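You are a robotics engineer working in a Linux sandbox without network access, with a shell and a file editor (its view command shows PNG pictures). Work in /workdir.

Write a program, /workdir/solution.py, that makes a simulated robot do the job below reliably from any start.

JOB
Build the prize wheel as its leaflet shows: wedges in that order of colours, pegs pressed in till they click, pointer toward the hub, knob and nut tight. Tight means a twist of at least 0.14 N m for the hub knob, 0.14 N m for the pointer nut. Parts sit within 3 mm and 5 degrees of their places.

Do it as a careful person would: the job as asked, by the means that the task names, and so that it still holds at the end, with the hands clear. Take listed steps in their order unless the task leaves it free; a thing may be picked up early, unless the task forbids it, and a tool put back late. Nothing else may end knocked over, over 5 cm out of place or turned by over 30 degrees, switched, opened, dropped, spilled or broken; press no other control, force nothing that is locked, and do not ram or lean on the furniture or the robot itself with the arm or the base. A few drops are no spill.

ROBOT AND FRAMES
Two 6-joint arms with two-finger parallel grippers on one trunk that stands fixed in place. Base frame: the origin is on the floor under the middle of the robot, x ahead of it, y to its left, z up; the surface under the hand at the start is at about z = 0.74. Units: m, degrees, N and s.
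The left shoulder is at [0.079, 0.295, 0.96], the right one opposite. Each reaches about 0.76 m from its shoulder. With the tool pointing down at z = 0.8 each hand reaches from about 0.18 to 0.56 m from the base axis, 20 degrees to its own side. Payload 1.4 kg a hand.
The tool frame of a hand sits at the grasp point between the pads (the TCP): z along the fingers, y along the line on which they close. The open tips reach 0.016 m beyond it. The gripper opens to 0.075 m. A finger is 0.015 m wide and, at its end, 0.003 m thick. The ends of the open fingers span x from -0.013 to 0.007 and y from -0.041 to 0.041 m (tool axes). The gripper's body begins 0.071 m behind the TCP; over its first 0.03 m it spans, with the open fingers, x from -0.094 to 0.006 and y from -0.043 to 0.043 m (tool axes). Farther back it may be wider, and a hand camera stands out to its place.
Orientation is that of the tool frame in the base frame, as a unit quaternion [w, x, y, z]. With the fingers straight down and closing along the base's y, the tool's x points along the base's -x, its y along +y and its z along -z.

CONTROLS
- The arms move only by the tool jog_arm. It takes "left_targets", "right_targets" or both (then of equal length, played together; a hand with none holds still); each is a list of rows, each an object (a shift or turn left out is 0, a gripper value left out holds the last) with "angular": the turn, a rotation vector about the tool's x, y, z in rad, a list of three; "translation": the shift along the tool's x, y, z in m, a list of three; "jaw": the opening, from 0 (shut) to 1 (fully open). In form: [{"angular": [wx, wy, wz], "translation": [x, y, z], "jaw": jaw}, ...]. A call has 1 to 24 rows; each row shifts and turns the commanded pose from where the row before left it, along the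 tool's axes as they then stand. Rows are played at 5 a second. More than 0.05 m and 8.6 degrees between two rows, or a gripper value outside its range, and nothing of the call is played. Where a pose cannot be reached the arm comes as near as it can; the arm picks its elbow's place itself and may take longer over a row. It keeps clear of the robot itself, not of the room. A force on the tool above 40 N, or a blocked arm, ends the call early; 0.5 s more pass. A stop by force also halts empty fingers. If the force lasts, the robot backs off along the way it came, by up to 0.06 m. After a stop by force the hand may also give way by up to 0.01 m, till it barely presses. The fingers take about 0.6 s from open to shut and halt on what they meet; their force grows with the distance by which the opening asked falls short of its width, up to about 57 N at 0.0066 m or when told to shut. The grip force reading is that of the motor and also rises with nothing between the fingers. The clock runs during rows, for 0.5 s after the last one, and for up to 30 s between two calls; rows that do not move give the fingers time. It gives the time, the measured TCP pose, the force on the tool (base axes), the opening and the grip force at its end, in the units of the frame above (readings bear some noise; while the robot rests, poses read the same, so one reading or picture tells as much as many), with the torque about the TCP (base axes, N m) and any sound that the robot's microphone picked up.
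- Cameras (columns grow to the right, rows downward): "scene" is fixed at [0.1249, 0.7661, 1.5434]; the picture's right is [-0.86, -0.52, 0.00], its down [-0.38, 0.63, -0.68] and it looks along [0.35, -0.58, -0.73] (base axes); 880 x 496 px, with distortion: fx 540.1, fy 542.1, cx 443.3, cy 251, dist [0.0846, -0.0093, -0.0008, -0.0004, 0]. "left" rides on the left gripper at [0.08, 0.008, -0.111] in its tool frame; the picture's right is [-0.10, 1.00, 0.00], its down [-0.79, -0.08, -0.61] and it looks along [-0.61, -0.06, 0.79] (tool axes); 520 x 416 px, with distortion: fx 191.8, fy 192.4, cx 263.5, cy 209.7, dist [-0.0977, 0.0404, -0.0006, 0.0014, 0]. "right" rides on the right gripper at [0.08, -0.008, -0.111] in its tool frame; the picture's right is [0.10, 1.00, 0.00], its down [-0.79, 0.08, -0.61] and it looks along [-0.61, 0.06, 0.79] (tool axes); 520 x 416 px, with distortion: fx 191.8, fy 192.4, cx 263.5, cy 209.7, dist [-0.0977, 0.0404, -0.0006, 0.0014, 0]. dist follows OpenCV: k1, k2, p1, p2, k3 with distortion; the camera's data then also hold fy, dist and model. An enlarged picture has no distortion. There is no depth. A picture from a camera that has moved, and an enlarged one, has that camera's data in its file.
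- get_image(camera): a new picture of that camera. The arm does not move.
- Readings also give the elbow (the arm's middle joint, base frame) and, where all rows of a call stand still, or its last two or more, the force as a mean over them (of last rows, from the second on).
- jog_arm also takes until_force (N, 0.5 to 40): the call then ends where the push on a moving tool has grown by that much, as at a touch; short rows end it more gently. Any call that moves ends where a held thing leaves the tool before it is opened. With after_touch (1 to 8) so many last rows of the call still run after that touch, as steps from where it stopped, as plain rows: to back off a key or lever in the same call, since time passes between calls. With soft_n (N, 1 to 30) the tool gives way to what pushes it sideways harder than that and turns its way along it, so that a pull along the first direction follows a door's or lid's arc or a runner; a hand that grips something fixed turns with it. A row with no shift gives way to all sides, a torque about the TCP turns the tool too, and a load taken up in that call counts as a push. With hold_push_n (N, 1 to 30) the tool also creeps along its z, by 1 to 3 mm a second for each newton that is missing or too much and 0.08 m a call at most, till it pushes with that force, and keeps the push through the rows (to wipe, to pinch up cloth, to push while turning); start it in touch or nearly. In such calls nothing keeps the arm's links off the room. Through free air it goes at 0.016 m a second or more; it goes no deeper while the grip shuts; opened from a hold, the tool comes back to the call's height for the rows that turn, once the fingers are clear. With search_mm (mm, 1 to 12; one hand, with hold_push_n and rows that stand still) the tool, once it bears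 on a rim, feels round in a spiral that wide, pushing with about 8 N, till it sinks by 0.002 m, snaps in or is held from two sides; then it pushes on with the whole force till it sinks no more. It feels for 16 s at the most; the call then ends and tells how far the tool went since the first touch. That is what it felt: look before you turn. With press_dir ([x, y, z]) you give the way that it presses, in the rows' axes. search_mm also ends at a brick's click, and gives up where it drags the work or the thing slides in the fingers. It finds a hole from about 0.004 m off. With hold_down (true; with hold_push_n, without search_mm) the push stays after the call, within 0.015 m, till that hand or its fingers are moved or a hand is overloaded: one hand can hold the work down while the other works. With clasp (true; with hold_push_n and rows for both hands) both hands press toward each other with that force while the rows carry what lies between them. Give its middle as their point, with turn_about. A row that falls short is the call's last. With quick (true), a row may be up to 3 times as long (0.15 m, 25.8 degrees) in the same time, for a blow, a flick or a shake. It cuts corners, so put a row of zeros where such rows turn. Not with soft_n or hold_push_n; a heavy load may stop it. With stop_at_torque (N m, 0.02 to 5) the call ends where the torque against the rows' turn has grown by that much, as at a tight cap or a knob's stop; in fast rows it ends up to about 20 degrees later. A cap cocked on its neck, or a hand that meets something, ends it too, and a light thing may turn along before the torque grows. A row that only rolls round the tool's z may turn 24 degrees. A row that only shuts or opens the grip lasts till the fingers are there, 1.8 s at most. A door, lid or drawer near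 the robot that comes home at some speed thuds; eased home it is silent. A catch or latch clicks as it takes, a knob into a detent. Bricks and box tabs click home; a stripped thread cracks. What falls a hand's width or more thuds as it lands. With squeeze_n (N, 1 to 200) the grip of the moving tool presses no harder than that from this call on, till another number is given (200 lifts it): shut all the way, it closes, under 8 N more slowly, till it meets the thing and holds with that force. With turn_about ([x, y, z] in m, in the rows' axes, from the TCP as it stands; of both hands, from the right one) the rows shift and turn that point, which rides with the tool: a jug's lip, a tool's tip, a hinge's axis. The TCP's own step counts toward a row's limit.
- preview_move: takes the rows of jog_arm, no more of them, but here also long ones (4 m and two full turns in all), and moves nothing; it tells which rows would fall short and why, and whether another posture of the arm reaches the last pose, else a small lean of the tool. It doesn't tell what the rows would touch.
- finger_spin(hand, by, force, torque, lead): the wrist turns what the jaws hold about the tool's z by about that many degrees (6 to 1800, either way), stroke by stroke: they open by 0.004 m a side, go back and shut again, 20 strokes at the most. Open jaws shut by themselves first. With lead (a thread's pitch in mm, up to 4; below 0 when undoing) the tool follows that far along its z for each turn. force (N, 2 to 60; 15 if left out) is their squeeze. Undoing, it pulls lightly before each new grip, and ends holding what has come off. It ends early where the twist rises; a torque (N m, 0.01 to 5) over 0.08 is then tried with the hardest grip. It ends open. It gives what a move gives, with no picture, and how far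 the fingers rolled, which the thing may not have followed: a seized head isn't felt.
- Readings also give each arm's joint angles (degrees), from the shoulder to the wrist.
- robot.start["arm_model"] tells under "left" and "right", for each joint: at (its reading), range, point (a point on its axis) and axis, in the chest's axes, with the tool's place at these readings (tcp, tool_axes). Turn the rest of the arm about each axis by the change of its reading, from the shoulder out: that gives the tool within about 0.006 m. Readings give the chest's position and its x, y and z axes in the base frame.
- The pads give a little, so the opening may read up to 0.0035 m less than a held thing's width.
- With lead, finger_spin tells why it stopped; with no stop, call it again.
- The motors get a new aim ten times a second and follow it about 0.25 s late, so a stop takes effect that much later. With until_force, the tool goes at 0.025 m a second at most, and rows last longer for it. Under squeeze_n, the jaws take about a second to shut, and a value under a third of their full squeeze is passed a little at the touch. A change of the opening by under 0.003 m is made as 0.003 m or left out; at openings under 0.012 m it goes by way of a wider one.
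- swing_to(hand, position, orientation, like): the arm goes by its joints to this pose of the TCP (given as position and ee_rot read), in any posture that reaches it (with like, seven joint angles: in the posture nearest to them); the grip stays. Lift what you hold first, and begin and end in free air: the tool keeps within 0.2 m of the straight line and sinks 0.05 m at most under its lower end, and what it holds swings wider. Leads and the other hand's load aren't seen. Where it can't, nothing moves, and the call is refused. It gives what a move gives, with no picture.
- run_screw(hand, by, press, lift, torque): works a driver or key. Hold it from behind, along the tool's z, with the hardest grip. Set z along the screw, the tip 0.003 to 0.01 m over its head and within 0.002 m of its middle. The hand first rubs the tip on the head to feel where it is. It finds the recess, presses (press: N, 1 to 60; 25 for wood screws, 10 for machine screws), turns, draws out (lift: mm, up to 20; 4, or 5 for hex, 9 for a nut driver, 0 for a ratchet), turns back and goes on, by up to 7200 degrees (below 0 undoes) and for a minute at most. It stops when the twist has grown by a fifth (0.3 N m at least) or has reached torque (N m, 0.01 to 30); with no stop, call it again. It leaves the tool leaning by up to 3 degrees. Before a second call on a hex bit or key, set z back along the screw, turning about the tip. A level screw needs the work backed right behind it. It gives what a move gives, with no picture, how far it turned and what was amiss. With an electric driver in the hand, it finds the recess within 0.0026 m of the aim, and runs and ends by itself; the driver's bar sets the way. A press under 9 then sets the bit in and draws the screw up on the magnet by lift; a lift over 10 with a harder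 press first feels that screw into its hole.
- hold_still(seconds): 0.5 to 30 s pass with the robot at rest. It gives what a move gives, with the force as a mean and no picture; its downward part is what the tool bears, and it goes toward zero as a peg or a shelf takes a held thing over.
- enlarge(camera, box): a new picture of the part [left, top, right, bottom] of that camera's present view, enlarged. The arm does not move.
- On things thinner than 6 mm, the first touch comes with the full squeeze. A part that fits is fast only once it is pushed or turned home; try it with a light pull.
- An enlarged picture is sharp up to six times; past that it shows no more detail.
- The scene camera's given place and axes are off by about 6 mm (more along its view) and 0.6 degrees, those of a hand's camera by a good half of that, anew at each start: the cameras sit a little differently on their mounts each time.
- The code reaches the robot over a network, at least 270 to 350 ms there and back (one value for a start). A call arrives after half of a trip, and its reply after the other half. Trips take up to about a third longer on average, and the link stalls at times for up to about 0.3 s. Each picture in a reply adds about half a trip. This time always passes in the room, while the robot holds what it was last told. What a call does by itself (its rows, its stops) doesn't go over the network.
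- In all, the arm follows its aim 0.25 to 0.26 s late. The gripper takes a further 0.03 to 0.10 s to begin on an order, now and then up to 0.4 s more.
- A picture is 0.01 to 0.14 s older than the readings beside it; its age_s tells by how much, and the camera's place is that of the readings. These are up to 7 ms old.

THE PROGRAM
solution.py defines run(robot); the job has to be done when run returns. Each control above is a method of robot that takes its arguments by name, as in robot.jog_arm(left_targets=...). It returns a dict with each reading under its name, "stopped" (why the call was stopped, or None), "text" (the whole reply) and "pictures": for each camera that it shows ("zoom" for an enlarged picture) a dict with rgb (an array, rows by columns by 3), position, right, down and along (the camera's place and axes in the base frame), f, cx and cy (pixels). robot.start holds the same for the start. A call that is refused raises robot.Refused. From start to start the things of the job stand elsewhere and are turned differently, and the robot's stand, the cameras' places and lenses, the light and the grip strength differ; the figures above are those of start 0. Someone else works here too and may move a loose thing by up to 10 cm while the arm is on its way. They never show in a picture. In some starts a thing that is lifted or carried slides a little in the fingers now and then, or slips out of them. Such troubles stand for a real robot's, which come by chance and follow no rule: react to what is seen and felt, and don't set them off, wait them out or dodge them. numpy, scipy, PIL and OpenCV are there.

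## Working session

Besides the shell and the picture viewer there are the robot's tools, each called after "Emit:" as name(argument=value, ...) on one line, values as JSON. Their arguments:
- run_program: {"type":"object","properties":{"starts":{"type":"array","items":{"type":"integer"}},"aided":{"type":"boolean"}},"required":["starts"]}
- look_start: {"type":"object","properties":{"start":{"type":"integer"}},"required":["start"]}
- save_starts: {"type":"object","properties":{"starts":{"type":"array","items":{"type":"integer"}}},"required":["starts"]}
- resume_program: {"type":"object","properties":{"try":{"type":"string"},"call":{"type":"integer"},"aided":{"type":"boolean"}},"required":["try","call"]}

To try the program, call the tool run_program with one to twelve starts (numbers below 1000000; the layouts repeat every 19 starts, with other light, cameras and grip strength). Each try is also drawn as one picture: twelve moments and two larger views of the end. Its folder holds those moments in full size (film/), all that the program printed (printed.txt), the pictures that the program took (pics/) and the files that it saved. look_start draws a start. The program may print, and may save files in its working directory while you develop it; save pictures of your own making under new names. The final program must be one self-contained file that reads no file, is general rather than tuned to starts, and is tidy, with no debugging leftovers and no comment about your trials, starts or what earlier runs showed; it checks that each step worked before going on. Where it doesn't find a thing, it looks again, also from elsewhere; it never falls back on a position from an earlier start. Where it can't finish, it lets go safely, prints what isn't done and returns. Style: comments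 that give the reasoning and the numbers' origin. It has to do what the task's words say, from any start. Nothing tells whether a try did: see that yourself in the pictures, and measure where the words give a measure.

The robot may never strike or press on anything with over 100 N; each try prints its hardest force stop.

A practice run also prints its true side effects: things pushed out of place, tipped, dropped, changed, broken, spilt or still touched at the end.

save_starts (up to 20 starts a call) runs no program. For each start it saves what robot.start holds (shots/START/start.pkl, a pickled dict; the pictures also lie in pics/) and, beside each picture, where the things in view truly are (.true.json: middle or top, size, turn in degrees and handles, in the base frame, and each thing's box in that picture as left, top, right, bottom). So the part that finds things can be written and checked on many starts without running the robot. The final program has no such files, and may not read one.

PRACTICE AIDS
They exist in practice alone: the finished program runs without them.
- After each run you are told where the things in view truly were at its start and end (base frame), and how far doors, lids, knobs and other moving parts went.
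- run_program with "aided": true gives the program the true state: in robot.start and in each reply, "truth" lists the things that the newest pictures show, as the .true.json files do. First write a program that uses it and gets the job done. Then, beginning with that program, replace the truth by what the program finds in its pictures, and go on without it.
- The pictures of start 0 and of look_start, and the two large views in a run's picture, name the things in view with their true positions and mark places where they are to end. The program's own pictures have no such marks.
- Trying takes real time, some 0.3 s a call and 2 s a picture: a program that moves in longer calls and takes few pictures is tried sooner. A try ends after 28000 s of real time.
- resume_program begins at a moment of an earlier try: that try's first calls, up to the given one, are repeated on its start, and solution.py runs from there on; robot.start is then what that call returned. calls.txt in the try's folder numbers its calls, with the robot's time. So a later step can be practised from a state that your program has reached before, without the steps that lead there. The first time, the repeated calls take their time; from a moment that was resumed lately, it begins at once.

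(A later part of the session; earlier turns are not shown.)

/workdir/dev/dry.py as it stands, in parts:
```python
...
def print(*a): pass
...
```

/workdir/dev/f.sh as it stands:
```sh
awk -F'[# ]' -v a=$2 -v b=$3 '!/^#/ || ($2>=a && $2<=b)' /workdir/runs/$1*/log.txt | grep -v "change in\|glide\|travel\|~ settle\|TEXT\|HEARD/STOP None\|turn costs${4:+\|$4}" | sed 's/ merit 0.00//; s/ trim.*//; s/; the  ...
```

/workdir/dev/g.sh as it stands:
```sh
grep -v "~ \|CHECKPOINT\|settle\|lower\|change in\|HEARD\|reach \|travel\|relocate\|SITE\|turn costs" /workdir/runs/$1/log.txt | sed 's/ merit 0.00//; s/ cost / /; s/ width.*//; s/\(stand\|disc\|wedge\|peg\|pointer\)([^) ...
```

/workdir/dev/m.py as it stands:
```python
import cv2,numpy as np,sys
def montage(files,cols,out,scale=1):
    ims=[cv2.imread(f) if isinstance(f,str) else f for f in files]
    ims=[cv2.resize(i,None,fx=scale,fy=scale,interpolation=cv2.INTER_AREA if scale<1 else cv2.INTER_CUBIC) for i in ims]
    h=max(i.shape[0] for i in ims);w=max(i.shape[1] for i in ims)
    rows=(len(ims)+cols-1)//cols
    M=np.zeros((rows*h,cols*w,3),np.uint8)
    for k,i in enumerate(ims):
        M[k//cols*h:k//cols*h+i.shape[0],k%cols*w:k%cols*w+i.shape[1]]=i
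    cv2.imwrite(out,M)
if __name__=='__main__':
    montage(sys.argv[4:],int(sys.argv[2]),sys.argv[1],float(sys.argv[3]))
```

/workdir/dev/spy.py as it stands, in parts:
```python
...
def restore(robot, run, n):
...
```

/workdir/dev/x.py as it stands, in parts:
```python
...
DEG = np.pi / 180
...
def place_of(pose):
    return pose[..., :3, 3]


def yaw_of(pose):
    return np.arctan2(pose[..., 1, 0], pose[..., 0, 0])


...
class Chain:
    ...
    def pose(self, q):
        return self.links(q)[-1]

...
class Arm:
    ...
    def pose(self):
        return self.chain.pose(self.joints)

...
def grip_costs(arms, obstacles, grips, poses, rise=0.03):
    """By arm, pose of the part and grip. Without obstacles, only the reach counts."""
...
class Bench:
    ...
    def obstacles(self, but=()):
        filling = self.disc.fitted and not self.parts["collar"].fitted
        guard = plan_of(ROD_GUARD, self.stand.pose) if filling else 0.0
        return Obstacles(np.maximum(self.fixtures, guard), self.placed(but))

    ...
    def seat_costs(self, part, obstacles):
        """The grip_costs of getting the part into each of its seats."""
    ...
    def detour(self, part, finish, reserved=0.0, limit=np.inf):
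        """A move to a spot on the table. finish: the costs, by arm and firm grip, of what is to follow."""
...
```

```bash
cd /workdir; grep -n -E "peg 6" runs/056_start135/log.txt | head -20 | cut -c1-190; cat dev/src/60_plan.py dev/src/62_model.py
```

```text
30:#55 ~ found peg 6 0.59 [720.0 138.4 8.0] 0
1031:#696 PLAN peg 6 left cost 16.92 final False tilt 50.00 width 8.00 span 23.37
1036:#701 spot peg 6 q 0.90 merit 0.83 [-0.1 0.2 -0.4] [2.3 -0.0 0.9]
1041:#705 reach peg 6 [1.3 -0.4 3.8]
1045:#707 TROUBLE the fingers did not close on the peg 6
1054:#719 gone peg 6
1132:#828 TROUBLE the peg 6 is nowhere to be seen
1154:#840 inspect peg 6 0.23 0.00 [0.0 0.0 0.0] [0.0 0.0 0.0]
1155:#840 inspect peg 6 0.20 0.00 [0.0 0.0 0.0] [0.0 0.0 0.0]
1156:#840 inspect peg 6 0.22 0.00 [0.0 0.0 0.0] [0.0 0.0 0.0]
1194:#891 found peg 6 0.46 [537.7 -77.0 40.8] 2
1197:#891 PLAN peg 6 right cost 2.18 final False tilt 28.00 width 14.00 span 14.00
1202:#896 spot peg 6 q 0.06 merit 0.03 [0.0 0.0 -0.0] [-3.7 -1.6 0.0]
1203:#896 TROUBLE the peg 6 is not where it was
1238:#947 found peg 6 0.53 [564.2 -97.1 7.8] 0
1241:#947 PLAN peg 6 right cost 10.15 final False tilt 16.00 width 14.00 span 14.00
1246:#952 spot peg 6 q 0.04 merit 0.02 [0.0 0.1 -1.6] [5.8 -0.8 0.4]
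1247:#952 TROUBLE the peg 6 is not where it was
1282:#1002 found peg 6 0.54 [779.9 151.0 7.1] 0
1285:#1002 TROUBLE no hand can move the peg 6 as it has to
# ---------------------------------------------------------------------------------------------
# Choosing the arm, the grip and, where one grip will not do, a spot to put the part down between
# ---------------------------------------------------------------------------------------------

# The tool's pose and the part's width as the open fingers come down, and when they have closed.
Grip = collections.namedtuple("Grip", "approach span hold width")
Leg = collections.namedtuple("Leg", "cost part arm grip goal final")
NO_LEG = Leg(np.inf, None, None, None, None, False)
OPENINGS = np.array([9, 4]) * MM     # room beside each finger: as liked, and the least
REGRIP_COST, ROUGH_COST = 2.5, 2.5   # in the units of strain()
STROKE = turn(2, -np.linspace(0, 52, 9) * DEG)


def opened(width, room):
    return np.minimum(width + 2 * room, FULL_GAP)


def strain(arm, tools, rise=0.03):
    """How awkward it is to bring the tool down to each pose from this high; inf if impossible."""
    q = arm.chain.joints(tools)
    slack = np.minimum(arm.slack(q), arm.slack(arm.chain.joints(shift(z=rise) @ tools)) + 2 * DEG)
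    tilt, bend = np.pi - lean_of(tools), q[..., 2] - arm.chain.crook
    cost = (0.4 * (tilt / (30 * DEG)) ** 2 + 3 * np.maximum(1 - slack / (16 * DEG), 0) ** 2
            + 0.15 * q[..., 5] ** 2 + 0.3 * q[..., 4] ** 2)
    # A nearly straight elbow has no reach left to correct with, and its friction reads as a great force.
    cost += 4 * np.maximum(1 - (bend - LEAST_BEND) / (26 * DEG), 0) ** 2
    for bad in arm.shunned:
        cost += 1.5 * np.exp(-(length(q - bad) / (25 * DEG)) ** 2)
    return np.where(slack > 3 * DEG, cost, np.inf)


def deepened(arm, tool):
    """A grip that was planned to fall short goes as much deeper as the arm can afford."""
    depths = np.linspace(0, SHORTFALL * (np.pi - lean_of(tool) > STRETCHED), 5)
    tools = shift(*np.outer(unit(at_height(tool[:3, 2], 0.0)), depths)) @ tool
    return tools[np.sum(arm.slack(arm.chain.joints(tools[1:])) > 6 * DEG)]


def crowding(obstacles, tools, widths, wanted):
    """What the neighbours add to the cost of the wanted tool poses, with the fingers opened."""
    cost, widths = np.full(wanted.shape, np.inf), np.broadcast_to(widths, wanted.shape)
    for width in np.unique(widths[wanted]):
        these = wanted & (widths == width)
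        _, first, back = np.unique(tools[these].round(4) + 0.0, axis=0, return_index=True, return_inverse=True)
        poses, extra = tools[these][first], np.full(len(first), np.inf)
        for price, room, ease in ((0, OPENINGS[0], 1), (0.7, OPENINGS[1], 1), (2, OPENINGS[1], 0)):
            left = np.nonzero(np.isinf(extra))[0]
            for batch in np.array_split(left, len(left) // 200 + 1):
                extra[batch[obstacles.clears(poses[batch], opened(width, room), ease)]] = price
        cost[these] = extra[back]
    return cost


def grip_costs(arms, obstacles, grips, poses, rise=0.03):
    """By arm, pose of the part and grip. Without obstacles, only the reach counts."""
    tools = poses[:, None] @ grips.tools
    cost = np.array([strain(arm, tools, rise) for arm in arms])
    if obstacles is not None:
        cost += crowding(obstacles, tools, grips.widths, np.isfinite(cost).any(0))
    return cost


def stroke_costs(arms, obstacles, grips, poses, rise=0.03):
    """Like grip_costs, for turning the part clockwise from straight above. An elbow that is nearly
    straight would drag the stand about with the least error."""
    costs = [grip_costs(arms, obstacles, grips, poses @ step, rise) for step in STROKE[[0, 4, -1]]]
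    tools = poses[:, None] @ grips.tools
    bend = np.array([arm.chain.joints(poses[:, None] @ STROKE[[0, -1], None, None] @ grips.tools)[..., 2].min(0)
                     - arm.chain.crook for arm in arms])
    stiff = 8 * np.maximum(1 - bend / (65 * DEG), 0) ** 2
    return np.where(lean_of(tools) > 179 * DEG, np.max(costs, axis=0) + stiff, np.inf)


def cheapest(costs):
    return np.unravel_index(costs.argmin(), costs.shape)


def best_of(legs):
    return min(legs, key=lambda leg: leg.cost, default=NO_LEG)


def free_spots(arms, room, part, lie):
    """Poses on the table where the part could lie like this, with their costs. room: map of the free radius."""
    lies = turn(2, np.arange(0, 360, 20 if part.period or abs(lie[2, 2]) < 0.99 else 360) * DEG) @ lie
    places, points = at_height(CELLS[::5, ::5][room[::5, ::5] > 14 * MM], 0.0), skin(part.shape.solids, 14 * MM)
    spare = np.transpose([room[cell_of(places[:, None] + carry(lie, points))].min(1) for lie in lies])
    cost = np.where(spare > 7 * MM, 2 * np.maximum(1 - spare / 0.045, 0) ** 2, np.inf)
    cost += 1.5 * apart(places, place_of(part.pose))[:, None]
    # Some spots are for the left hand's reach, some for the right's, some for both.
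    far = np.array([np.maximum(apart(places, arm.chain.base) - 0.45, 0) for arm in arms])
    keep = np.zeros(len(places), bool)
    for beyond in (far[0], far[1], far.max(0)):
        rank = cost.min(1) + 12 * beyond
        for _ in range(14):
            keep[rank.argmin()] = True
            rank[apart(places, places[rank.argmin()]) < 25 * MM] = np.inf
    place, lie = np.nonzero(keep[:, None] & np.isfinite(cost))
    return upright(places[place]) @ lies[lie], cost[place, lie]


def by_way_of_spot(arms, around, obstacles, spots, part, rough, finish, limit):
    """The cheapest move, below this limit, to a spot from which the part can go on.

    around and obstacles are what is in the way where it is taken and where it is put down.
    """
    rest, (poses, prices) = part.rest, spots
    reaching, holding = (rest.rough, rest.squared) if rough else (rest.firm, rest.firm)
    askew = (reaching.widths - holding.widths) / (10 * MM)    # such a grip may jam before it is square
    start = grip_costs(arms, around, reaching, part.pose[None]) + REGRIP_COST + rough * ROUGH_COST + askew
    usable = np.nonzero(np.isfinite(start).any((0, 1)))[0]
    if start.min() + finish.min() >= limit:
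        return NO_LEG
    start, held = start[..., usable], Grips(holding.tools[usable], holding.widths[usable])

    def costs(obstacles, these):
        down = start + grip_costs(arms, obstacles, held, poses[these])
        up = grip_costs(arms, obstacles, rest.firm, poses[these])
        # If need be, it is put down once more on the way.
        onward = np.minimum((up + finish).min((0, 2)), up.min((0, 2)) + finish.min() + 3 * REGRIP_COST)
        return down + (onward + prices[these])[:, None]

    best, bounds = NO_LEG, costs(None, slice(None)).min((0, 2))
    for tried, k in enumerate(np.argsort(bounds)):
        if bounds[k] >= min(best.cost, limit) - 0.002 * tried:
            break
        total = costs(obstacles, [k])
        if total.min() < min(best.cost, limit):
            side, _, grip = cheapest(total)
            best = Leg(total.min(), part, arms[side], grip_of(reaching, holding, usable[grip]), poses[k], False)
    return best


def grip_of(reaching, holding, k):
    return Grip(reaching.tools[k], reaching.widths[k], holding.tools[k], holding.widths[k])
# ---------------------------------------------------------------------------------------------
# The state of the work
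# ---------------------------------------------------------------------------------------------

# The leaflet's steps, in their order.
STEPS = [["stand"], ["bearing"], ["disc"], [colour + " wedge" for colour in WEDGE_COLOURS],
         [f"peg {k + 1}" for k in range(6)], ["collar"], ["knob"], ["post"], ["pointer"], ["nut"]]
HOLE_RADIUS = 62 * MM
SPINS = turn(2, np.arange(0, 360, 15) * DEG)
# Where each part sits on the stand, and how far above that it slips onto its shaft or into its hole.
SEATS = {"bearing": (0, 20.8, 63.7), "disc": (0, 32.8, 51.7), "collar": (0, 64.8, 19.7), "knob": (0, 74.8, 9.7),
         "post": (ROD_X, 20.3, 79.7), "pointer": (ROD_X, 80.3, 19.7), "nut": (ROD_X, 90.3, 9.7)}
WEDGE_SEAT, WEDGE_ENTRY, PEG_SEAT, PEG_ENTRY = 12 * MM, 12 * MM, 3 * MM, 21 * MM    # over the disc's underside
PEG_PROUD = 8.5 * MM    # a peg drops only until its tip meets the narrow hole in the disc


class Bench:
    """Where everything is believed to be."""

    def __init__(self, arms):
        self.arms, self.parts = arms, kit()
        self.stand, self.disc = self.parts["stand"], self.parts["disc"]
        self.inside, self.fixtures = None, np.zeros(MAP_SIZE, np.float32)
        self.floor = 0.0

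    def placed(self, but=()):
        return [part for part in self.parts.values() if part.pose is not None and part not in but]

    def lost(self):
        return [part for part in self.parts.values() if part.pose is None]

    def due(self):
        """The parts that are left of the first step that is not done."""
        left = ([self.parts[name] for name in step if not self.parts[name].done] for step in STEPS)
        return next(filter(None, left), [])

    def obstacles(self, but=()):
        filling = self.disc.fitted and not self.parts["collar"].fitted
        guard = plan_of(ROD_GUARD, self.stand.pose) if filling else 0.0
        return Obstacles(np.maximum(self.fixtures, guard), self.placed(but))

    def room(self, obstacles):
        """For each cell, how far it is to the next thing or to the table's edge."""
        free = scipy.ndimage.distance_transform_edt(obstacles.heights == 0) * CELL
        return np.minimum(free, self.inside - 10 * MM)

    def shelf(self, height):
        """The cells within reach where a part or the rack has a top about this high."""
        tops = [plan_of(part.shape, part.pose) for part in self.placed()]
        tops.append(RACK_TOP * np.isclose(self.fixtures, RACK_TOP + 1 * MM))
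        near = np.min([apart(CELLS, arm.chain.base) for arm in self.arms], axis=0) < 0.7
        return near & (np.abs(np.array(tops) - height) < 2.5 * MM).any(0)

    def wheel(self):
        return [part for part in self.placed() if part.fitted and part.shape in (DISC, WEDGE, PEG)]

    def assembly(self):
        return [self.stand] + [part for part in self.placed([self.stand]) if part.fitted]

    def height_of(self, part):
        """Of the stand, or of the disc on it, as first measured from many sides."""
        return self.floor + (SEATS["disc"][1] * MM if part is self.disc else 0.0)

    def move_together(self, parts, pose):
        """Puts the first of these parts at pose, and the others with it."""
        change = pose @ inverse(parts[0].pose)
        for part in parts:
            part.pose = change @ part.pose

    def fixed(self):
        return [part for part in self.assembly() if part not in self.wheel()]

    def move_on_axle(self, parts, pose):
        """The wheel and the stand turn each by itself, but share the axle."""
        self.move_together(parts, pose)
        for group in (self.wheel(), self.fixed()):
            if group and group[0] is not parts[0]:
                self.move_together(group, shift(*(place_of(pose) - place_of(group[0].pose))[:2]) @ group[0].pose)

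    def seats(self, part):
        """The poses in which the part is where it belongs, and its way down to them."""
        if part.shape is WEDGE:
            first = next((other for other in self.wheel() if other.shape is WEDGE), None)
            if first is None:
                return self.free_holes(WEDGE) @ shift(z=WEDGE_SEAT), WEDGE_ENTRY
            onward = WEDGE_COLOURS.index(part.colour) - WEDGE_COLOURS.index(first.colour)
            slot = np.rint(yaw_of(inverse(self.disc.pose) @ first.pose) / (60 * DEG)) + onward
            return (self.disc.pose @ turn(2, slot * 60 * DEG) @ shift(HOLE_RADIUS, 0, WEDGE_SEAT))[None], WEDGE_ENTRY
        if part.shape is PEG:
            return (self.free_holes(PEG)[:, None] @ shift(z=PEG_SEAT) @ SPINS).reshape(-1, 4, 4), PEG_ENTRY
        x, z, entry = np.array(SEATS[part.name]) * MM
        # The pointer's tip is on its -x, where the hub is; the disc may have any turn.
        return self.stand.pose @ shift(x, 0, z) @ (SPINS[:1] if part.shape is POINTER else SPINS), entry

    def seat_under(self, part):
        """Of a wedge or peg that is on the wheel."""
        slot = np.rint(np.arctan2(*place_of(inverse(self.disc.pose) @ part.pose)[1::-1]) / (60 * DEG))
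        seat = self.disc.pose @ turn(2, slot * 60 * DEG) @ shift(HOLE_RADIUS)
        if part.shape is WEDGE:
            return seat @ shift(z=WEDGE_SEAT)
        return seat @ shift(z=PEG_SEAT) @ turn(2, yaw_of(inverse(seat) @ part.pose))

    def free_holes(self, shape):
        holes = self.disc.pose @ turn(2, np.arange(6) * 60 * DEG) @ shift(HOLE_RADIUS)
        filled = [place_of(part.pose) for part in self.wheel() if part.shape is shape]
        return np.array([hole for hole in holes if all(apart(place_of(hole), f) > 0.02 for f in filled)])

    def pick_cost(self, part, obstacles):
        firm, rough = (grip_costs(self.arms, obstacles, grips, part.pose[None]).min()
                       for grips in (part.rest.firm, part.rest.rough))
        return min(firm, rough + ROUGH_COST)

    def seat_costs(self, part, obstacles):
        """The grip_costs of getting the part into each of its seats."""
        goals, entry = self.seats(part)
        if part.shape in (KNOB, NUT):
            return stroke_costs(self.arms, obstacles, part.rest.firm, goals, entry + 0.02)
        if part.shape is PEG:
            pressing = grip_costs(self.arms, obstacles, PEG_HEAD, goals[::len(SPINS)]).min((0, 2))
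            return (grip_costs(self.arms, obstacles, part.rest.firm, shift(z=PEG_PROUD + 1 * MM) @ goals, 0.03)
                    + 0.5 * np.repeat(pressing, len(SPINS))[:, None])
        return grip_costs(self.arms, obstacles, part.rest.firm, goals, entry + 0.02)

    def detour(self, part, finish, reserved=0.0, limit=np.inf):
        """A move to a spot on the table. finish: the costs, by arm and firm grip, of what is to follow."""
        if part.rest.hanging:    # it would not stand on the table
            return NO_LEG
        around, obstacles = self.obstacles([part]), Obstacles(np.maximum(self.fixtures, reserved), self.placed([part]))
        spots, best = free_spots(self.arms, self.room(obstacles), part, part.rest.pose), NO_LEG
        for rough in (False, True):
            best = best_of([best, by_way_of_spot(self.arms, around, obstacles, spots, part, rough,
                                                 finish.min(1, keepdims=True), min(best.cost, limit))])
        return best

    def plan(self, parts):
        """The next move that brings one of these parts nearer to its seat."""
        legs, costs = [], []
        for part in parts:
            obstacles, firm = self.obstacles([part]), part.rest.firm
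            start = grip_costs(self.arms, obstacles, firm, part.pose[None])
            if part.rest.toppled:    # as it is round, its first grip stands for all
                goals, prices = free_spots(self.arms, self.room(obstacles), part, part.tipped_over)
                first = Grips(firm.tools[:1], firm.widths[:1])
                finish = grip_costs(self.arms, obstacles, first, goals) + prices[:, None]
            else:
                goals, finish = self.seats(part)[0], self.seat_costs(part, obstacles)
            side, goal, grip = cheapest(start + finish)
            goal = goals[goal] @ firm.tools[0] @ inverse(firm.tools[grip]) if part.rest.toppled else goals[goal]
            legs.append(Leg((start + finish).min(), part, self.arms[side], grip_of(firm, firm, grip), goal,
                            not part.rest.toppled))
            costs.append((start.min() + finish.min() + REGRIP_COST, finish))
        for part, (bound, finish) in zip(parts, costs):
            limit = best_of(legs).cost
            if np.isfinite(finish.min()) and (bound < limit or limit > finish.min() + REGRIP_COST + ROUGH_COST):
                legs.append(self.detour(part, finish, limit=limit))
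        return best_of(legs)

    def handier_turn(self, part):
        """The turn of the wheel that makes an awkward seat on it easy to get at; else 0."""
        home, angles, costs = self.disc.pose, np.array(sorted(range(-150, 181, 30), key=abs)) * DEG, []
        for angle in angles:
            price = bool(angle) * (1.2 + abs(angle) / np.pi)
            if price < min(costs, default=np.inf) - 1:
                self.move_together(self.wheel(), home @ turn(2, angle))
                costs.append(self.seat_costs(part, self.obstacles([part])).min() + price)
        self.move_together(self.wheel(), home)
        note('turn costs', np.array(costs))  # dev
        return angles[np.argmin(costs)]

    def choose_site(self, stuck):
        """A pose for the stand where knob and nut can be turned from straight above, the table it
        needs on the way and there, and the parts that lie on that; the stuck ones have to stay."""
        home, loose = self.stand.pose, self.placed([self.stand])
        corners = carry(home, mirrored(STAND_PLATE, 0) * MM)
        edge = along_lines(corners, np.roll(corners, 1, 0), 4 * MM)[0]
        moves = at_height(np.mgrid[-0.24:0.01:0.01, -0.12:0.125:0.01].reshape(2, -1).T, 0.0)
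        sites = upright(moves) @ home
        cost = np.zeros(len(sites))
        for name in ("knob", "nut"):
            x, z, _ = np.array(SEATS[name]) * MM
            cost += stroke_costs(self.arms, None, TURNING, sites @ shift(x, 0, z)).min((0, 2))
        cost += 8 * np.maximum(np.max([apart(place_of(sites), arm.chain.base) for arm in self.arms], 0) - 0.5, 0)
        swept = edge + moves[:, None, None] * np.linspace(0, 1, 25)[:, None, None]
        cost[(grown(self.fixtures, 6 * MM)[cell_of(swept[:, 2:])] > 0).any((1, 2))] = np.inf
        cost[self.inside[cell_of(swept[:, -1])].min(1) < 6 * MM] = np.inf
        cost += np.maximum(1 - self.inside[cell_of(place_of(sites))] / 0.16, 0)    # room for what drops off the wheel
        in_way = []
        for part in loose:
            away = scipy.ndimage.distance_transform_edt(plan_of(part.shape, part.pose) == 0) * CELL
            near = away[cell_of(swept)].min(2)
            in_way.append((near[:, 2:].min(1) < 7 * MM) | (near[:, -1] < 14 * MM)
                          | (away[cell_of(place_of(sites))] < 0.09))
            cost[in_way[-1]] += np.inf if part in stuck else 0.3 + 5 * part.shape.size
        k = cost.argmin()
        if np.isinf(cost[k]):
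            raise Trouble("there is no place for the stand within reach")
        # The way there and the finished wheel are kept free.
        reserved = np.max([plan_of(STAND, upright(moves[k] * share) @ home) for share in np.linspace(0, 1, 9)], 0)
        reserved = np.maximum(np.minimum(reserved, 0.02), plan_of(FINISHED, sites[k]))
        blocking = [part for part, blocks in zip(loose, in_way) if blocks[k]]
        for part in loose:    # what the wheel would shut in has to go too
            if part not in blocking + stuck:
                others = self.placed([part, self.stand, self.disc, *blocking])
                wheel = plan_of(STAND if part.shape in (BEARING, DISC) else FINISHED, sites[k])
                then = self.pick_cost(part, Obstacles(np.maximum(self.fixtures, wheel), others))
                if then > 3 and then > self.pick_cost(part, Obstacles(self.fixtures, others)) + 2:
                    blocking.append(part)
        return sites[k], reserved, blocking

    def plan_aside(self, part, site, reserved):
        """A move that gets the part out of the way, to where it is handy for the stand at this site."""
        # What matters of its seat is about where it is and which way up.
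        goals = site @ shift(ROD_X * MM * (part.name in ("post", "pointer", "nut")), 0, 0.06) @ SPINS
        finish = grip_costs(self.arms, None, part.rest.firm, goals[:1] if part.shape is POINTER else goals)
        return self.detour(part, np.minimum(finish, 12), reserved)

    def plan_access(self, part, site, reserved):
        """A move that takes a neighbour away from where the hand has to be to take this part."""
        loose, grips = self.placed([part, *self.assembly()]), part.rest.rough
        costs = grip_costs(self.arms, self.obstacles([part, *loose]), grips, part.pose[None]).min((0, 1))
        usable = np.nonzero(np.isfinite(costs))[0]
        tools, widths = part.pose @ grips.tools[usable], grips.widths[usable]
        blocks = np.array([crowding(Obstacles(0 * self.fixtures, [other]), tools, widths, usable >= 0) == np.inf
                           for other in loose]).reshape(len(loose), len(usable))
        for k in np.argsort(costs[usable] + 5 * blocks.sum(0))[:6]:
            hand = Shape(hand_shape(round(opened(widths[k], OPENINGS[0]) / MM)).solids + HAND_BACK)
            lane = np.maximum(reserved, np.minimum(plan_of(hand, tools[k]), 1 * MM))
            leg = best_of(self.plan_aside(other, site, lane) for other in itertools.compress(loose, blocks[:, k]))
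            if leg.part:
                return leg
        return NO_LEG
```

```bash
cd /workdir; cat dev/lib.py | head -40; W=170 bash dev/f.sh 056_start152 200 300 | head -50; ls runs/056_start152/ck | sort -n | head -20
```

```text
import glob,pickle,sys,json,time
for _f in sorted(glob.glob('/workdir/dev/src/*.py')): exec(compile(open(_f).read(),_f,'exec'))
sys.path.insert(0,'/workdir/dev')
from m import montage
np.set_printoptions(suppress=True,precision=3,linewidth=200)
class Fake:
    def __init__(s,start): s.start=start
def mkpic(arm,raw,play,gap=0.075):
    p=Picture(raw,None);p.arm,p.play,p.gap=arm,play,gap
    p.motors=arm.chain.joints(camera_pose(raw)@inverse(arm.chain.mount));p.locate();return p
exec(open('/workdir/dev/spy.py').read())
def sheet(ims,cols,f='dev/a.png',size=(520,417)):
    ims=[cv2.resize(np.ascontiguousarray(i),size,interpolation=cv2.INTER_AREA)[:,:,::-1] for i in ims]
    while len(ims)%cols: ims.append(ims[0]*0)
    cv2.imwrite(f,np.vstack([np.hstack(ims[i:i+cols]) for i in range(0,len(ims),cols)]))
def rectify(p,o,u,v,x0,x1,y0,y1,k=10,grid=5):
    X,Y=np.meshgrid(np.arange(x0*k,x1*k)/k,np.arange(y1*k,y0*k,-1)/k)
    px=p.project(np.array(o)+(X[...,None]*np.array(u)+Y[...,None]*np.array(v))*MM).astype(np.float32)
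    im=cv2.remap(p.rgb,px[...,0],px[...,1],cv2.INTER_CUBIC);ov=im.copy()
    for x in range(int(np.ceil(x0/grid))*grid,x1,grid):
        cv2.line(ov,(int((x-x0)*k),0),(int((x-x0)*k),9999),(0,255,255) if x else (255,0,255),1)
        if x%(2*grid)==0: cv2.putText(im,str(x),(int((x-x0)*k)+2,12),0,.4,(255,255,0),1);cv2.putText(ov,str(x),(int((x-x0)*k)+2,12),0,.4,(255,255,0),1)
    for y in range(int(np.ceil(y0/grid))*grid,y1,grid):
        cv2.line(ov,(0,int((y1-y)*k)),(9999,int((y1-y)*k)),(0,255,255) if y else (255,0,255),1)
        if y%(2*grid)==0: cv2.putText(im,str(y),(2,int((y1-y)*k)-2),0,.4,(255,255,0),1);cv2.putText(ov,str(y),(2,int((y1-y)*k)-2),0,.4,(255,255,0),1)
    return cv2.addWeighted(im,.65,ov,.35,0)
def side(p,o,*a,**k):
    d=np.array(o)-place_of(p.pose);u=unit(np.cross(d,UP));return rectify(p,o,u,UP,*a,**k)
def top(p,o,yaw,*a,**k):
    c,s=np.cos(yaw*DEG),np.sin(yaw*DEG);return rectify(p,o,[c,s,0],[-s,c,0],*a,**k)
def pack(ims,W=2000,f='dev/a.png'):
    out=np.zeros((4000,W,3),np.uint8);x=y=h=0
    for i in ims:
        if x+i.shape[1]>W: x=0;y+=h+4;h=0
        out[y:y+i.shape[0],x:x+i.shape[1]]=i;x+=i.shape[1]+4;h=max(h,i.shape[0])
    cv2.imwrite(f,out[:y+h,:,::-1])
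def overlay(p,items,screens=(),k=1):
    im=cv2.resize(p.rgb,None,fx=k,fy=k,interpolation=cv2.INTER_CUBIC).copy()
    for (shape,pose),col in zip(items,itertools.cycle([(0,255,0),(255,0,255),(0,255,255),(255,255,0)])):
        for u,v in drawn_lines(p,shape,pose,screens)[0]: cv2.circle(im,(int(((u+.5)*k-.5)*16),int(((v+.5)*k-.5)*16)),10,col,-1,cv2.LINE_AA,4)
#201 spot blue wedge q 0.88 merit 0.81 [0.3 0.0 -0.2] [0.6 0.9 -0.2]
#201 CHECKPOINT
#201 PLAN yellow wedge right cost 4.22 final False tilt 8.00 width 66.60 span 66.60
#206 spot yellow wedge q 0.94 merit 0.92 [0.2 -0.3 0.1] [0.1 -0.1 -0.1]
#208 settle [1.5 0.3 -1.1]
#209 settle [-2.5 -0.6 -2.0]
#210 settle [-0.1 0.4 -0.4]
#211 reach yellow wedge [0.6 0.5 4.3]
#212 settle [-0.5 -0.3 0.2]
#213 gap 65.40 of 66.60
#213 draw in 82.46 [0.0 30.0 40.0]
#214 ~ T wedge(524,-119,55 y-114 t1)
#215 ~ T wedge(520,-145,20 y161 t1)
#216 ~ T wedge(526,-150,27 y160 t2)
#217 held yellow wedge q 0.87 [-0.8 -0.4 -0.2] [-0.4 -0.2 -0.2]
#218 ~ T wedge(525,-150,13 y160 t0)
#218 lower 20.27 -> 7.00 push 0.00 [-0.8 -0.5] 0.50
#219 ~ T wedge(525,-150,6 y160 t1)
#219 lower 7.00 -> -0.10 push 0.00 [0.2 -0.2] 1.40
#221 CHECKPOINT
#221 PLAN yellow wedge right cost 1.38 final True tilt 24.00 width 50.00 span 50.00
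#224 spot yellow wedge q 0.82 merit 0.80 [0.1 -0.1 0.0] [0.2 0.3 0.2]
#226 settle [-0.3 -0.2 -0.4]
#227 reach yellow wedge [0.4 -0.0 3.4]
#228 settle [0.8 0.5 2.9]
#229 gap 48.90 of 50.00
#230 ~ T wedge(363,159,99 y154 t1)
#231 ~ T wedge(363,154,83 y153 t1)
#232 held yellow wedge q 0.72 [0.2 -0.5 0.5] [0.2 -0.6 -0.0]
#233 sight disc q 0.63 [-0.0 0.1 -0.4] [0.4 -0.2 0.9]
#234 ~ T wedge(361,159,69 y153 t1)
#235 settle [0.7 0.9 1.5]
#236 ~ T wedge(360,157,65 y153 t1)
#236 settle [-0.5 -1.0 -3.2]
#237 ~ T wedge(361,159,71 y153 t1)
#237 settle [0.3 0.5 3.5]
#238 settle [-0.2 0.1 1.7]
#239 ~ T wedge(361,159,58 y153 t1)
#239 lower 17.72 -> 5.82 push 0.00 [0.3 0.5] 1.20
#240 ~ T wedge(361,159,53 y153 t1)
#240 lower 5.82 -> 0.80 push 0.00 [0.4 0.5] 1.50
#241 ~ T wedge(364,156,53 y153 t1)
#241 wedge in [-7.4 -13.5 -4.1 1.6 -1.1 0.6]
#242 T wedge(364,156,51 y153 t0)
#244 spot yellow wedge q 0.81 merit 0.76 [0.0 -0.1 0.3] [-0.7 -0.1 0.2]
#244 CHECKPOINT
#244 PLAN green wedge right cost 6.04 final False tilt 37.00 width 66.60 span 66.60
#247 spot green wedge q 0.86 merit 0.84 [0.3 -0.4 0.4] [-0.1 2.9 1.0]
#249 settle [1.7 -0.3 3.2]
#250 settle [0.6 0.0 -0.4]
0.pkl
55.pkl
71.pkl
86.pkl
100.pkl
118.pkl
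135.pkl
158.pkl
181.pkl
201.pkl
221.pkl
244.pkl
258.pkl
272.pkl
287.pkl
302.pkl
317.pkl
332.pkl
347.pkl
361.pkl
```

```bash
cd /workdir; W=190 bash dev/g.sh 056_start135 694 720; cat dev/src/44_kinds.py
```

```text
#695 sight disc q 0.70 [-0.0 0.0 -0.5] [-0.7 0.7 -0.3]
#696 spot peg 4 q 0.98 merit 0.90 [0.2 0.2 -0.1] [-0.5 -0.5 2.1]
#696 PLAN peg 6 left 16.92 final False tilt 50.00
#701 spot peg 6 q 0.90 merit 0.83 [-0.1 0.2 -0.4] [2.3 -0.0 0.9]
#707 gap 0.00 of 8.00
#707 TROUBLE the fingers did not close on the peg 6
#719 gone peg 6
# Tool poses in a part's axes, each with the width of the part between the fingers.
Grips = collections.namedtuple("Grips", "tools widths")
AROUND, ALONG, ACROSS = range(0, 360, 15), (0, 180), (90, 270)
BITE_POINT = 9 * MM    # so far beyond the TCP the pads' overlap with a flat part is centred
# Degrees. Past -35 the hand's body would meet the table, past 51 its camera.
TILTS = (-28, -20, -10, 0, 8, 16, 24, 31, 37, 42)
ROUGH_TILTS = (-20, 0, 20, 34, 42, 46, 50, 53)
# At the very end of its reach, beyond this tilt, the hand may make do with the tips' upper corners.
STRETCHED, SHORTFALL = 48 * DEG, 4 * MM
# From this tilt the hand can turn a toppled part over by so much; the rest of the way it rocks by itself.
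TIPPING, TIP_OVER = (-28,), 76 * DEG


def grips_at(bites, tilts, pose=np.eye(4), skews=(0,)):
    """A bite is (x, y, height of the fingertips, width, headings), in millimetres and degrees in the
    axes of the table on which the part lies at pose; the fingers close across the heading."""
    x, y, tip, width, heading, tilt, skew = np.transpose(
        [(*np.multiply(bite[:4], MM), *np.multiply([heading, tilt, skew], DEG))
         for bite in bites for heading in bite[4] for tilt in tilts for skew in (skews if bite[4] is ALONG else [0])])
    corners = np.array([[7.3, 15.5], [-4.5, 16]]) * MM - [0, BITE_POINT]    # of a fingertip
    drop = (corners @ [np.sin(tilt), np.cos(tilt)]).max(0)
    short = SHORTFALL * (tilt > STRETCHED)
    tools = (upright(np.c_[x, y, tip + drop], heading + skew) @ shift(-short)
             @ hand_pose(np.zeros(3), 0.0, tilt) @ shift(z=-BITE_POINT))
    return Grips(inverse(pose) @ tools, width / np.cos(skew) + 14 * MM * np.abs(np.tan(skew)))


class Rest:
    """A way of lying on the table, and how the fingers can take the part then.

    The firm grips are for fitting it. The rough ones only fetch it from far off or out of a corner;
    a slim part that is taken askew swings square as the fingers close.
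    """

    def __init__(self, bites, pose=np.eye(4), spare_bites=(), tilts=TILTS):
        self.pose, self.upright = pose, abs(pose[2, 2]) > 0.99
        self.hanging, self.toppled = pose[2, 3] < 0, tilts is TIPPING
        self.firm = grips_at(bites, tilts, pose)
        self.rough, self.squared = (grips_at([*bites, *spare_bites], ROUGH_TILTS, pose, skews)
                                    for skews in ((0, 22, -22, 42, -42), (0,) * 5))


def lying(height, middle, lean=90):
    """A round part on its side: the point this far up its axis is at that height."""
    return shift(z=height * MM) @ turn(1, lean * DEG) @ shift(z=-middle * MM)


class Part:
    """One piece of the kit. period is the turn about its z that maps it onto itself (0: any)."""

    def __init__(self, name, shape, colour, period, rests):
        self.name, self.shape, self.colour, self.period, self.rests = name, shape, colour, period, rests
        self.pose = None       # where it is, or None while that is not known or it is held
        self.rest = rests[0]
        self.fitted = False    # whether it is in its place on the stand
        self.fast = False      # whether a peg has clicked, or a thread is tight
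        self.strokes = 0       # given to its thread so far
        self.lost_at = []      # the places where it went missing
        self.sought = 0        # searches that were in vain since then

    def lose(self, place=None):
        self.lost_at.append(place_of(self.pose) if place is None else place)
        self.pose, self.fitted, self.fast, self.strokes, self.sought = None, False, False, 0, 0

    def merit_needed(self, pose):
        """For a find to count. Corners of other things reach 0.5, so the first search for a part that
        went missing asks for that much; and for more at a place where it has been missed before."""
        missed = sum(apart(place, place_of(pose)) < 10 * MM for place in self.lost_at)
        return (0.5 if self.lost_at and not self.sought else 0.4) + 0.1 * missed

    @property
    def done(self):
        return self.fitted and (self.fast or self.shape not in (PEG, KNOB, NUT))

    @property
    def footing(self):
        """The upright frame on the floor under it."""
        up = self.rest.pose[2, :3]
        # A round part on its side may have rolled; that makes no difference.
        spin = 0.0 if self.rest.upright else np.arctan2(*self.pose[2, 1::-1]) - np.arctan2(up[1], up[0])
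        frame = self.pose @ turn(2, spin) @ inverse(self.rest.pose)
        return upright(place_of(frame), yaw_of(frame))

    @property
    def tipped_over(self):
        """How it lies when its first firm grip has turned it over, with it and the fingers just off the table."""
        lie, finger = turn(1, -min(TIP_OVER, lean_of(self.rest.pose))) @ self.rest.pose, hand_shape(0).solids[0]
        corners = np.vstack([self.shape.corners, carry(self.rest.firm.tools[0], finger.corners)])
        return shift(z=2.5 * MM - carry(lie, corners)[:, 2].min()) @ lie

    def lay(self, pose):
        """Takes this pose, without the small errors that would have it lean or sink into the table."""
        self.pose = pose
        square = self.footing @ self.rest.pose
        if square[:3, 2] @ pose[:3, 2] > np.cos(3 * DEG):
            self.pose = shift(z=-min(self.footing[2, 3], 0.0)) @ square


# From the leaflet's view from above, anticlockwise, beginning under the pointer.
WEDGE_COLOURS = ("red", "yellow", "blue", "orange", "green", "purple")
# A peg in its hole. At these tilts the soft wrist stands straight over the fingertips.
PEG_HEAD = grips_at([(0, 0, 26, 14, AROUND)], (9, 15))
TURNING = grips_at([(0, 0, 10, 29, AROUND)], (0,))    # stands for knob and nut where only the reach counts
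RACK_TOP = 18 * MM    # the wooden bar for the pegs, whose holes are 14.5 mm deep


def kit():
    """The parts, with the ways in which each can lie on the table, the usual one first."""

    def round_grip(tip, width):
        return Rest([(0, 0, tip, width, AROUND)])

    def on_side(width, middle, top):
        low = width / 2 - 7
        spare = [(0, 0, low, width, ALONG), (top / 2 - middle, 0, low, top, ACROSS)]
        return Rest([(0, 0, low, width, (0,))], lying(width / 2, middle), spare, TIPPING)

    def on_head(width, top):
        return Rest([(0, 0, 2.5, width, AROUND)], shift(z=top * MM) @ turn(1, np.pi), tilts=TIPPING)

    # A wedge is taken between its inner edge and its arc, or between a side and the far corner.
    wedge = [Rest([(-7, 0, 4.5, 50, ACROSS), (-8.5, -9.6, 2.5, 66.6, (30, 210)),
                   (-8.5, 9.6, 2.5, 66.6, (150, 330))])]
    # A peg's shank is taken near its end, where the fingers, which widen upward, miss the head.
    peg = [Rest([(10.5, 0, 2, 14, ALONG)], lying(7, 18.5), [(-12, 0, 2, 8, ALONG), (0, 0, 2, 37, ACROSS)]),
           Rest([(0, 0, 10, 14, AROUND)], shift(z=-14.5 * MM), tilts=(0, 15, 30)), on_head(14, 37)]
    on_neck = Rest([(0, 0, 9, 29, (0,))], lying(16, 18, 62), [(0, 0, 9, 29, ALONG)], TIPPING)
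    knob = [round_grip(11, 29), on_side(29, 18, 28.5), on_head(29, 28.5), on_neck]
    post = [round_grip(42, 21),
            Rest([(16, 0, 3, 21, ALONG)], lying(10.5, 30), [(-16, 0, 3, 21, ALONG), (0, 0, 3, 60, ACROSS)])]
    pointer = [Rest([(-4, 0, 2.5, 16.2, ALONG)], spare_bites=[(-20, 0, 2.5, 60, ACROSS)])]
    parts = [Part("stand", STAND, "navy", 360 * DEG, [round_grip(42, 10)]),
             Part("bearing", BEARING, "white", 0, [round_grip(2.5, 32), on_side(32, 6, 12)]),
             Part("disc", DISC, "white", 60 * DEG, [round_grip(19, 28)])]
    parts += [Part(colour + " wedge", WEDGE, colour, 360 * DEG, wedge) for colour in WEDGE_COLOURS]
    parts += [Part(f"peg {k + 1}", PEG, "white", 0, peg) for k in range(6)]
    parts += [Part("collar", COLLAR, "yellow", 0, [round_grip(2.5, 24), on_side(24, 5, 10)]),
              Part("knob", KNOB, "red", 0, knob),
              Part("post", POST, "black", 0, post),
              Part("pointer", POINTER, "red", 360 * DEG, pointer),
              Part("nut", NUT, "black", 0, [round_grip(7, 21), on_side(21, 13, 19.5), on_head(21, 19.5)])]
    return {part.name: part for part in parts}
```

```bash
cd /workdir; sed -n 40,80p dev/lib.py | cut -c1-200; cat > dev/t.py <<'E'
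exec(open('dev/lib.py').read())
def note(*a,**k): pass
class Rb: start=None; Refused=KeyError
J=restore(Rb,'056_start152',272);B=J.bench
due=B.due()
for p in due:
    ob=B.obstacles([p]);st=grip_costs(B.arms,ob,p.rest.firm,p.pose[None]);fi=B.seat_costs(p,ob)
    print(p.name,(place_of(p.pose)*1000).round(),round(yaw_of(p.pose)/DEG),'start',st.min((1,2)),'finish',fi.min((1,2)),'both',(st+fi).min())
    L=B.detour(p,fi);print('   detour',L.cost,L.arm and L.arm.side,L.goal is not None and ((place_of(L.goal)*1000).round(),round(yaw_of(L.goal)/DEG)))
p=B.parts['green wedge'];ob=B.obstacles([p])
print(grip_costs(B.arms,ob,p.rest.firm,p.pose[None])[:,0].reshape(2,-1,10));print(B.seat_costs(p,ob)[:,0].reshape(2,-1,10))
E
python3 dev/t.py
```

```text
        for u,v in drawn_lines(p,shape,pose,screens)[0]: cv2.circle(im,(int(((u+.5)*k-.5)*16),int(((v+.5)*k-.5)*16)),10,col,-1,cv2.LINE_AA,4)
    return im
def sd(rot,yaw,xy,z): return np.diag(np.r_[rot*DEG,rot*DEG,yaw*DEG,xy*MM,xy*MM,z*MM]**2)
def judge(arms,verbose=True):
    obs=load('/workdir/dev/obs.pkl');E=[];X=[]
    for k,p,rel,c,tr in obs:
        p.arm=arms[SIDES.index(p.arm.side)];p.locate();T=p.pose@rel;E.append(carry(T,c[None])[0]-tr);X.append(tr)
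    E=np.array(E);X=np.array(X);A=np.concatenate([-cross_matrix(X-X.mean(0)),np.tile(np.eye(3),(len(X),1,1))],2).reshape(-1,6)
    w=np.linalg.lstsq(A,E.ravel(),rcond=None)[0];R=(E.ravel()-A@w).reshape(-1,3)
    if verbose:
        for o,r in zip(obs,R): print('  %-8s'%o[0],np.round(r/MM,1),np.round(o[1].joints/DEG))
    print('rigid',w[:3]/DEG,w[3:]/MM,'rms',R.std(0)/MM)

def truth_of(s):
    t=json.load(open(f'/workdir/shots/{s}/pics/000_scene.true.json'))['things']
    for c in('left','right'):
        t+=[o for o in json.load(open(f'/workdir/shots/{s}/pics/000_{c}.true.json'))['things'] if all(o['centre']!=u['centre'] for u in t)]
    return t
def pic_of(job, run, n):
    f=glob.glob(f'/workdir/runs/{run}/pics/{n:03d}_*.png')[0]; raw=json.load(open(f[:-3]+'json')); raw['rgb']=cv2.imread(f)[:,:,::-1].copy()
    best=None
    for arm in job.arms:
        p=Picture(raw,None); p.arm,p.play,p.gap=arm,arm.play*0,0.075
        p.motors=arm.chain.joints(arm.chain.seat@camera_pose(raw)@inverse(arm.chain.mount)); p.locate()
        side=f.split('_')[-1][:-4]
        d=apart(arm.chain.base,raw['position'])
        if best is None or d<best[0]: best=(d,p)
    return best[1]
class R:
    start=None; Refused=RuntimeError
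PAL=np.uint8([(90,120,100),(200,160,110),(255,255,255),(0,0,0),(20,20,120),(255,0,0),(255,140,0),(255,255,0),(0,200,0),(0,140,255),(160,0,200),(60,60,60)])
def call_pics(job,run,a,b):
    ns=sorted(set(int(f.split('/')[-1].split('_')[0]) for f in glob.glob(f'/workdir/runs/{run}/pics/*.png'))-{0})
    calls=[int(l.split()[0]) for l in open(f'/workdir/runs/{run}/calls.txt') if 'enlarge' in l or 'get_image' in l]
    out=[]
    for c,n in zip(calls,ns):
        if a<=c<=b:
            log=[l for l in open(f'/workdir/runs/{run}/log.txt') if ' travel ' in l and int(l.split()[0][1:])<c]
            arm=job.arms['right' in log[-1]]
            f=glob.glob(f'/workdir/runs/{run}/pics/{n:03d}_*.png')[0]; raw=json.load(open(f[:-3]+'json')); raw['rgb']=cv2.imread(f)[:,:,::-1].copy()
            p=Picture(raw,None); p.arm,p.play,p.gap,p.call=arm,arm.play*0,0.075,c
red wedge [658. -41.   0.] -179 start [inf inf] finish [0.715 4.148] both inf
   detour 12.894025454210896 right (array([ 501., -129.,    0.]), 140)
orange wedge [426. -84.   1.] -177 start [0.278 0.   ] finish [inf inf] both inf
   detour inf None False
green wedge [484. -28.   0.] -120 start [0.775 0.114] finish [1.01  1.149] both inf
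   detour 4.502689744182941 right (array([481., -29.,   0.]), -120)
purple wedge [561. -52.   0.] -171 start [  inf 0.428] finish [0.757   inf] both inf
   detour 7.077245216916651 right (array([ 511., -119.,    0.]), 80)
[[[  inf   inf   inf   inf   inf   inf   inf   inf   inf   inf]
  [  inf   inf   inf   inf   inf   inf   inf   inf   inf   inf]
  [  inf   inf   inf   inf   inf   inf   inf   inf   inf   inf]
  [  inf   inf   inf   inf   inf   inf   inf   inf   inf   inf]
  [  inf   inf   inf   inf   inf   inf 2.765 0.962 0.944 1.153]
  [  inf 0.775 1.318   inf   inf   inf   inf   inf   inf   inf]]

 [[  inf   inf   inf   inf 2.682   inf   inf   inf   inf   inf]
  [  inf   inf   inf   inf   inf   inf   inf   inf   inf   inf]
  [  inf   inf   inf   inf   inf   inf   inf   inf   inf   inf]
  [  inf   inf   inf   inf   inf   inf   inf   inf   inf 3.064]
  [  inf   inf   inf   inf   inf 0.114 0.256 0.427 0.609 0.784]
  [  inf   inf   inf   inf   inf   inf   inf   inf   inf   inf]]]
[[[1.345 1.167 1.036 1.01  1.067 1.194 1.392 1.625 1.869 2.104]
  [  inf   inf   inf 1.042 1.103 1.234 1.437 1.674 1.971 2.488]
  [  inf   inf   inf   inf   inf   inf   inf   inf   inf   inf]
  [  inf   inf   inf   inf   inf   inf   inf   inf   inf   inf]
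  [  inf   inf   inf   inf   inf   inf   inf   inf   inf   inf]
  [  inf   inf   inf   inf   inf   inf   inf   inf   inf   inf]]

 [[  inf   inf   inf   inf   inf   inf 2.327 1.149 1.334 1.512]
  [  inf   inf   inf   inf   inf   inf   inf   inf   inf   inf]
  [  inf   inf   inf   inf   inf   inf   inf   inf   inf   inf]
  [  inf   inf   inf   inf   inf   inf   inf   inf   inf   inf]
  [  inf   inf   inf   inf   inf   inf   inf   inf   inf   inf]
  [  inf   inf   inf   inf   inf   inf   inf   inf   inf   inf]]]
```

```bash
cd /workdir; sed -n '/^#696 PLAN/,/^#719/p' runs/056_start135/log.txt | cut -c1-200; ls runs/056_start135/fits | awk '$1>"0695" && $1<"0712"'; grep -m3 "T stand" runs/056_start135/log.txt | cut -c1-700
```

```text
#696 PLAN peg 6 left cost 16.92 final False tilt 50.00 width 8.00 span 23.37
#696 ~ travel right ease 2 floor 0.04
#698 ~ settle [1.5 0.4 0.5] trim [0.1 -0.0 0.2] [0.4 0.6 0.1]
#698 ~ travel left ease 2 floor 0.04
#700 ~ settle [-0.8 0.5 -3.7] trim [-0.3 -0.3 -0.0] [0.8 -0.4 3.5]
#701 spot peg 6 q 0.90 merit 0.83 [-0.1 0.2 -0.4] [2.3 -0.0 0.9]
#702 ~   glide [0.0 1.0 -1.0 -0.6 0.5 0.4] [0.0 0.1 1.1 -1.0 0.1 0.2]
#703 settle [0.9 -0.7 4.2] trim [-0.2 -0.1 0.0] [0.1 0.3 -0.1]
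#704 settle [0.9 0.3 1.6] trim [-0.2 0.1 -0.0] [-0.5 0.1 -1.1]
#705 ~   glide [0.0 1.0 -0.9 -1.0 0.4 -0.1] [0.0 0.1 0.4 -0.3 -0.1 -0.0]
#705 reach peg 6 [1.3 -0.4 3.8]
#706 settle [-0.2 -0.1 -2.2] trim [-0.2 0.1 0.0] [-0.3 0.1 0.8]
#707 T peg(772,156,7 y0 t90)
#707 gap 0.00 of 8.00
#707 TROUBLE the fingers did not close on the peg 6
#710 ~   glide [0.0 -1.0 -1.0 1.0 -0.1 0.0] [0.0 -0.7 0.9 -0.2 -0.0 -0.1]
#710 CHECKPOINT
#710 ~ travel left ease 2 floor 0.08
#712 ~ settle [-0.4 0.4 -1.4] trim [-0.3 -0.1 -0.0] [-0.0 -0.2 2.0]
#713 ~ travel left ease 2 floor 0.04
#715 ~ settle [-0.4 -0.1 -1.4] trim [-0.3 -0.2 0.2] [0.3 -0.1 3.2]
#716 ~ travel left ease 2 floor 0.04
#718 ~ settle [-0.4 -1.0 0.8] trim [-0.0 -0.3 0.2] [0.6 0.8 2.6]
#719 gone peg 6
0695.jpg
0696.jpg
0701.jpg
#1 ~ T stand(590,69,50 y-90 t0) bearing(480,167,6 y0 t0) disc(669,304,16 y-95 t0) wedge(613,-101,6 y124 t0) wedge(386,-237,6 y-22 t0) wedge(532,-228,6 y-74 t0) wedge(388,-131,6 y-75 t0) wedge(655,-215,6 y27 t0) wedge(448,38,6 y-88 t0) collar(401,96,5 y0 t0) post(423,-58,30 y0 t0) pointer(509,362,5 y-165 t0) peg(446,553,7 y62 t91) peg(497,493,7 y109 t91) peg(733,167,7 y-63 t91) peg(547,299,7 y83 t91)
#129 T stand(443,-33,51 y-89 t1)
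#130 T stand(426,-45,51 y-89 t1)
```

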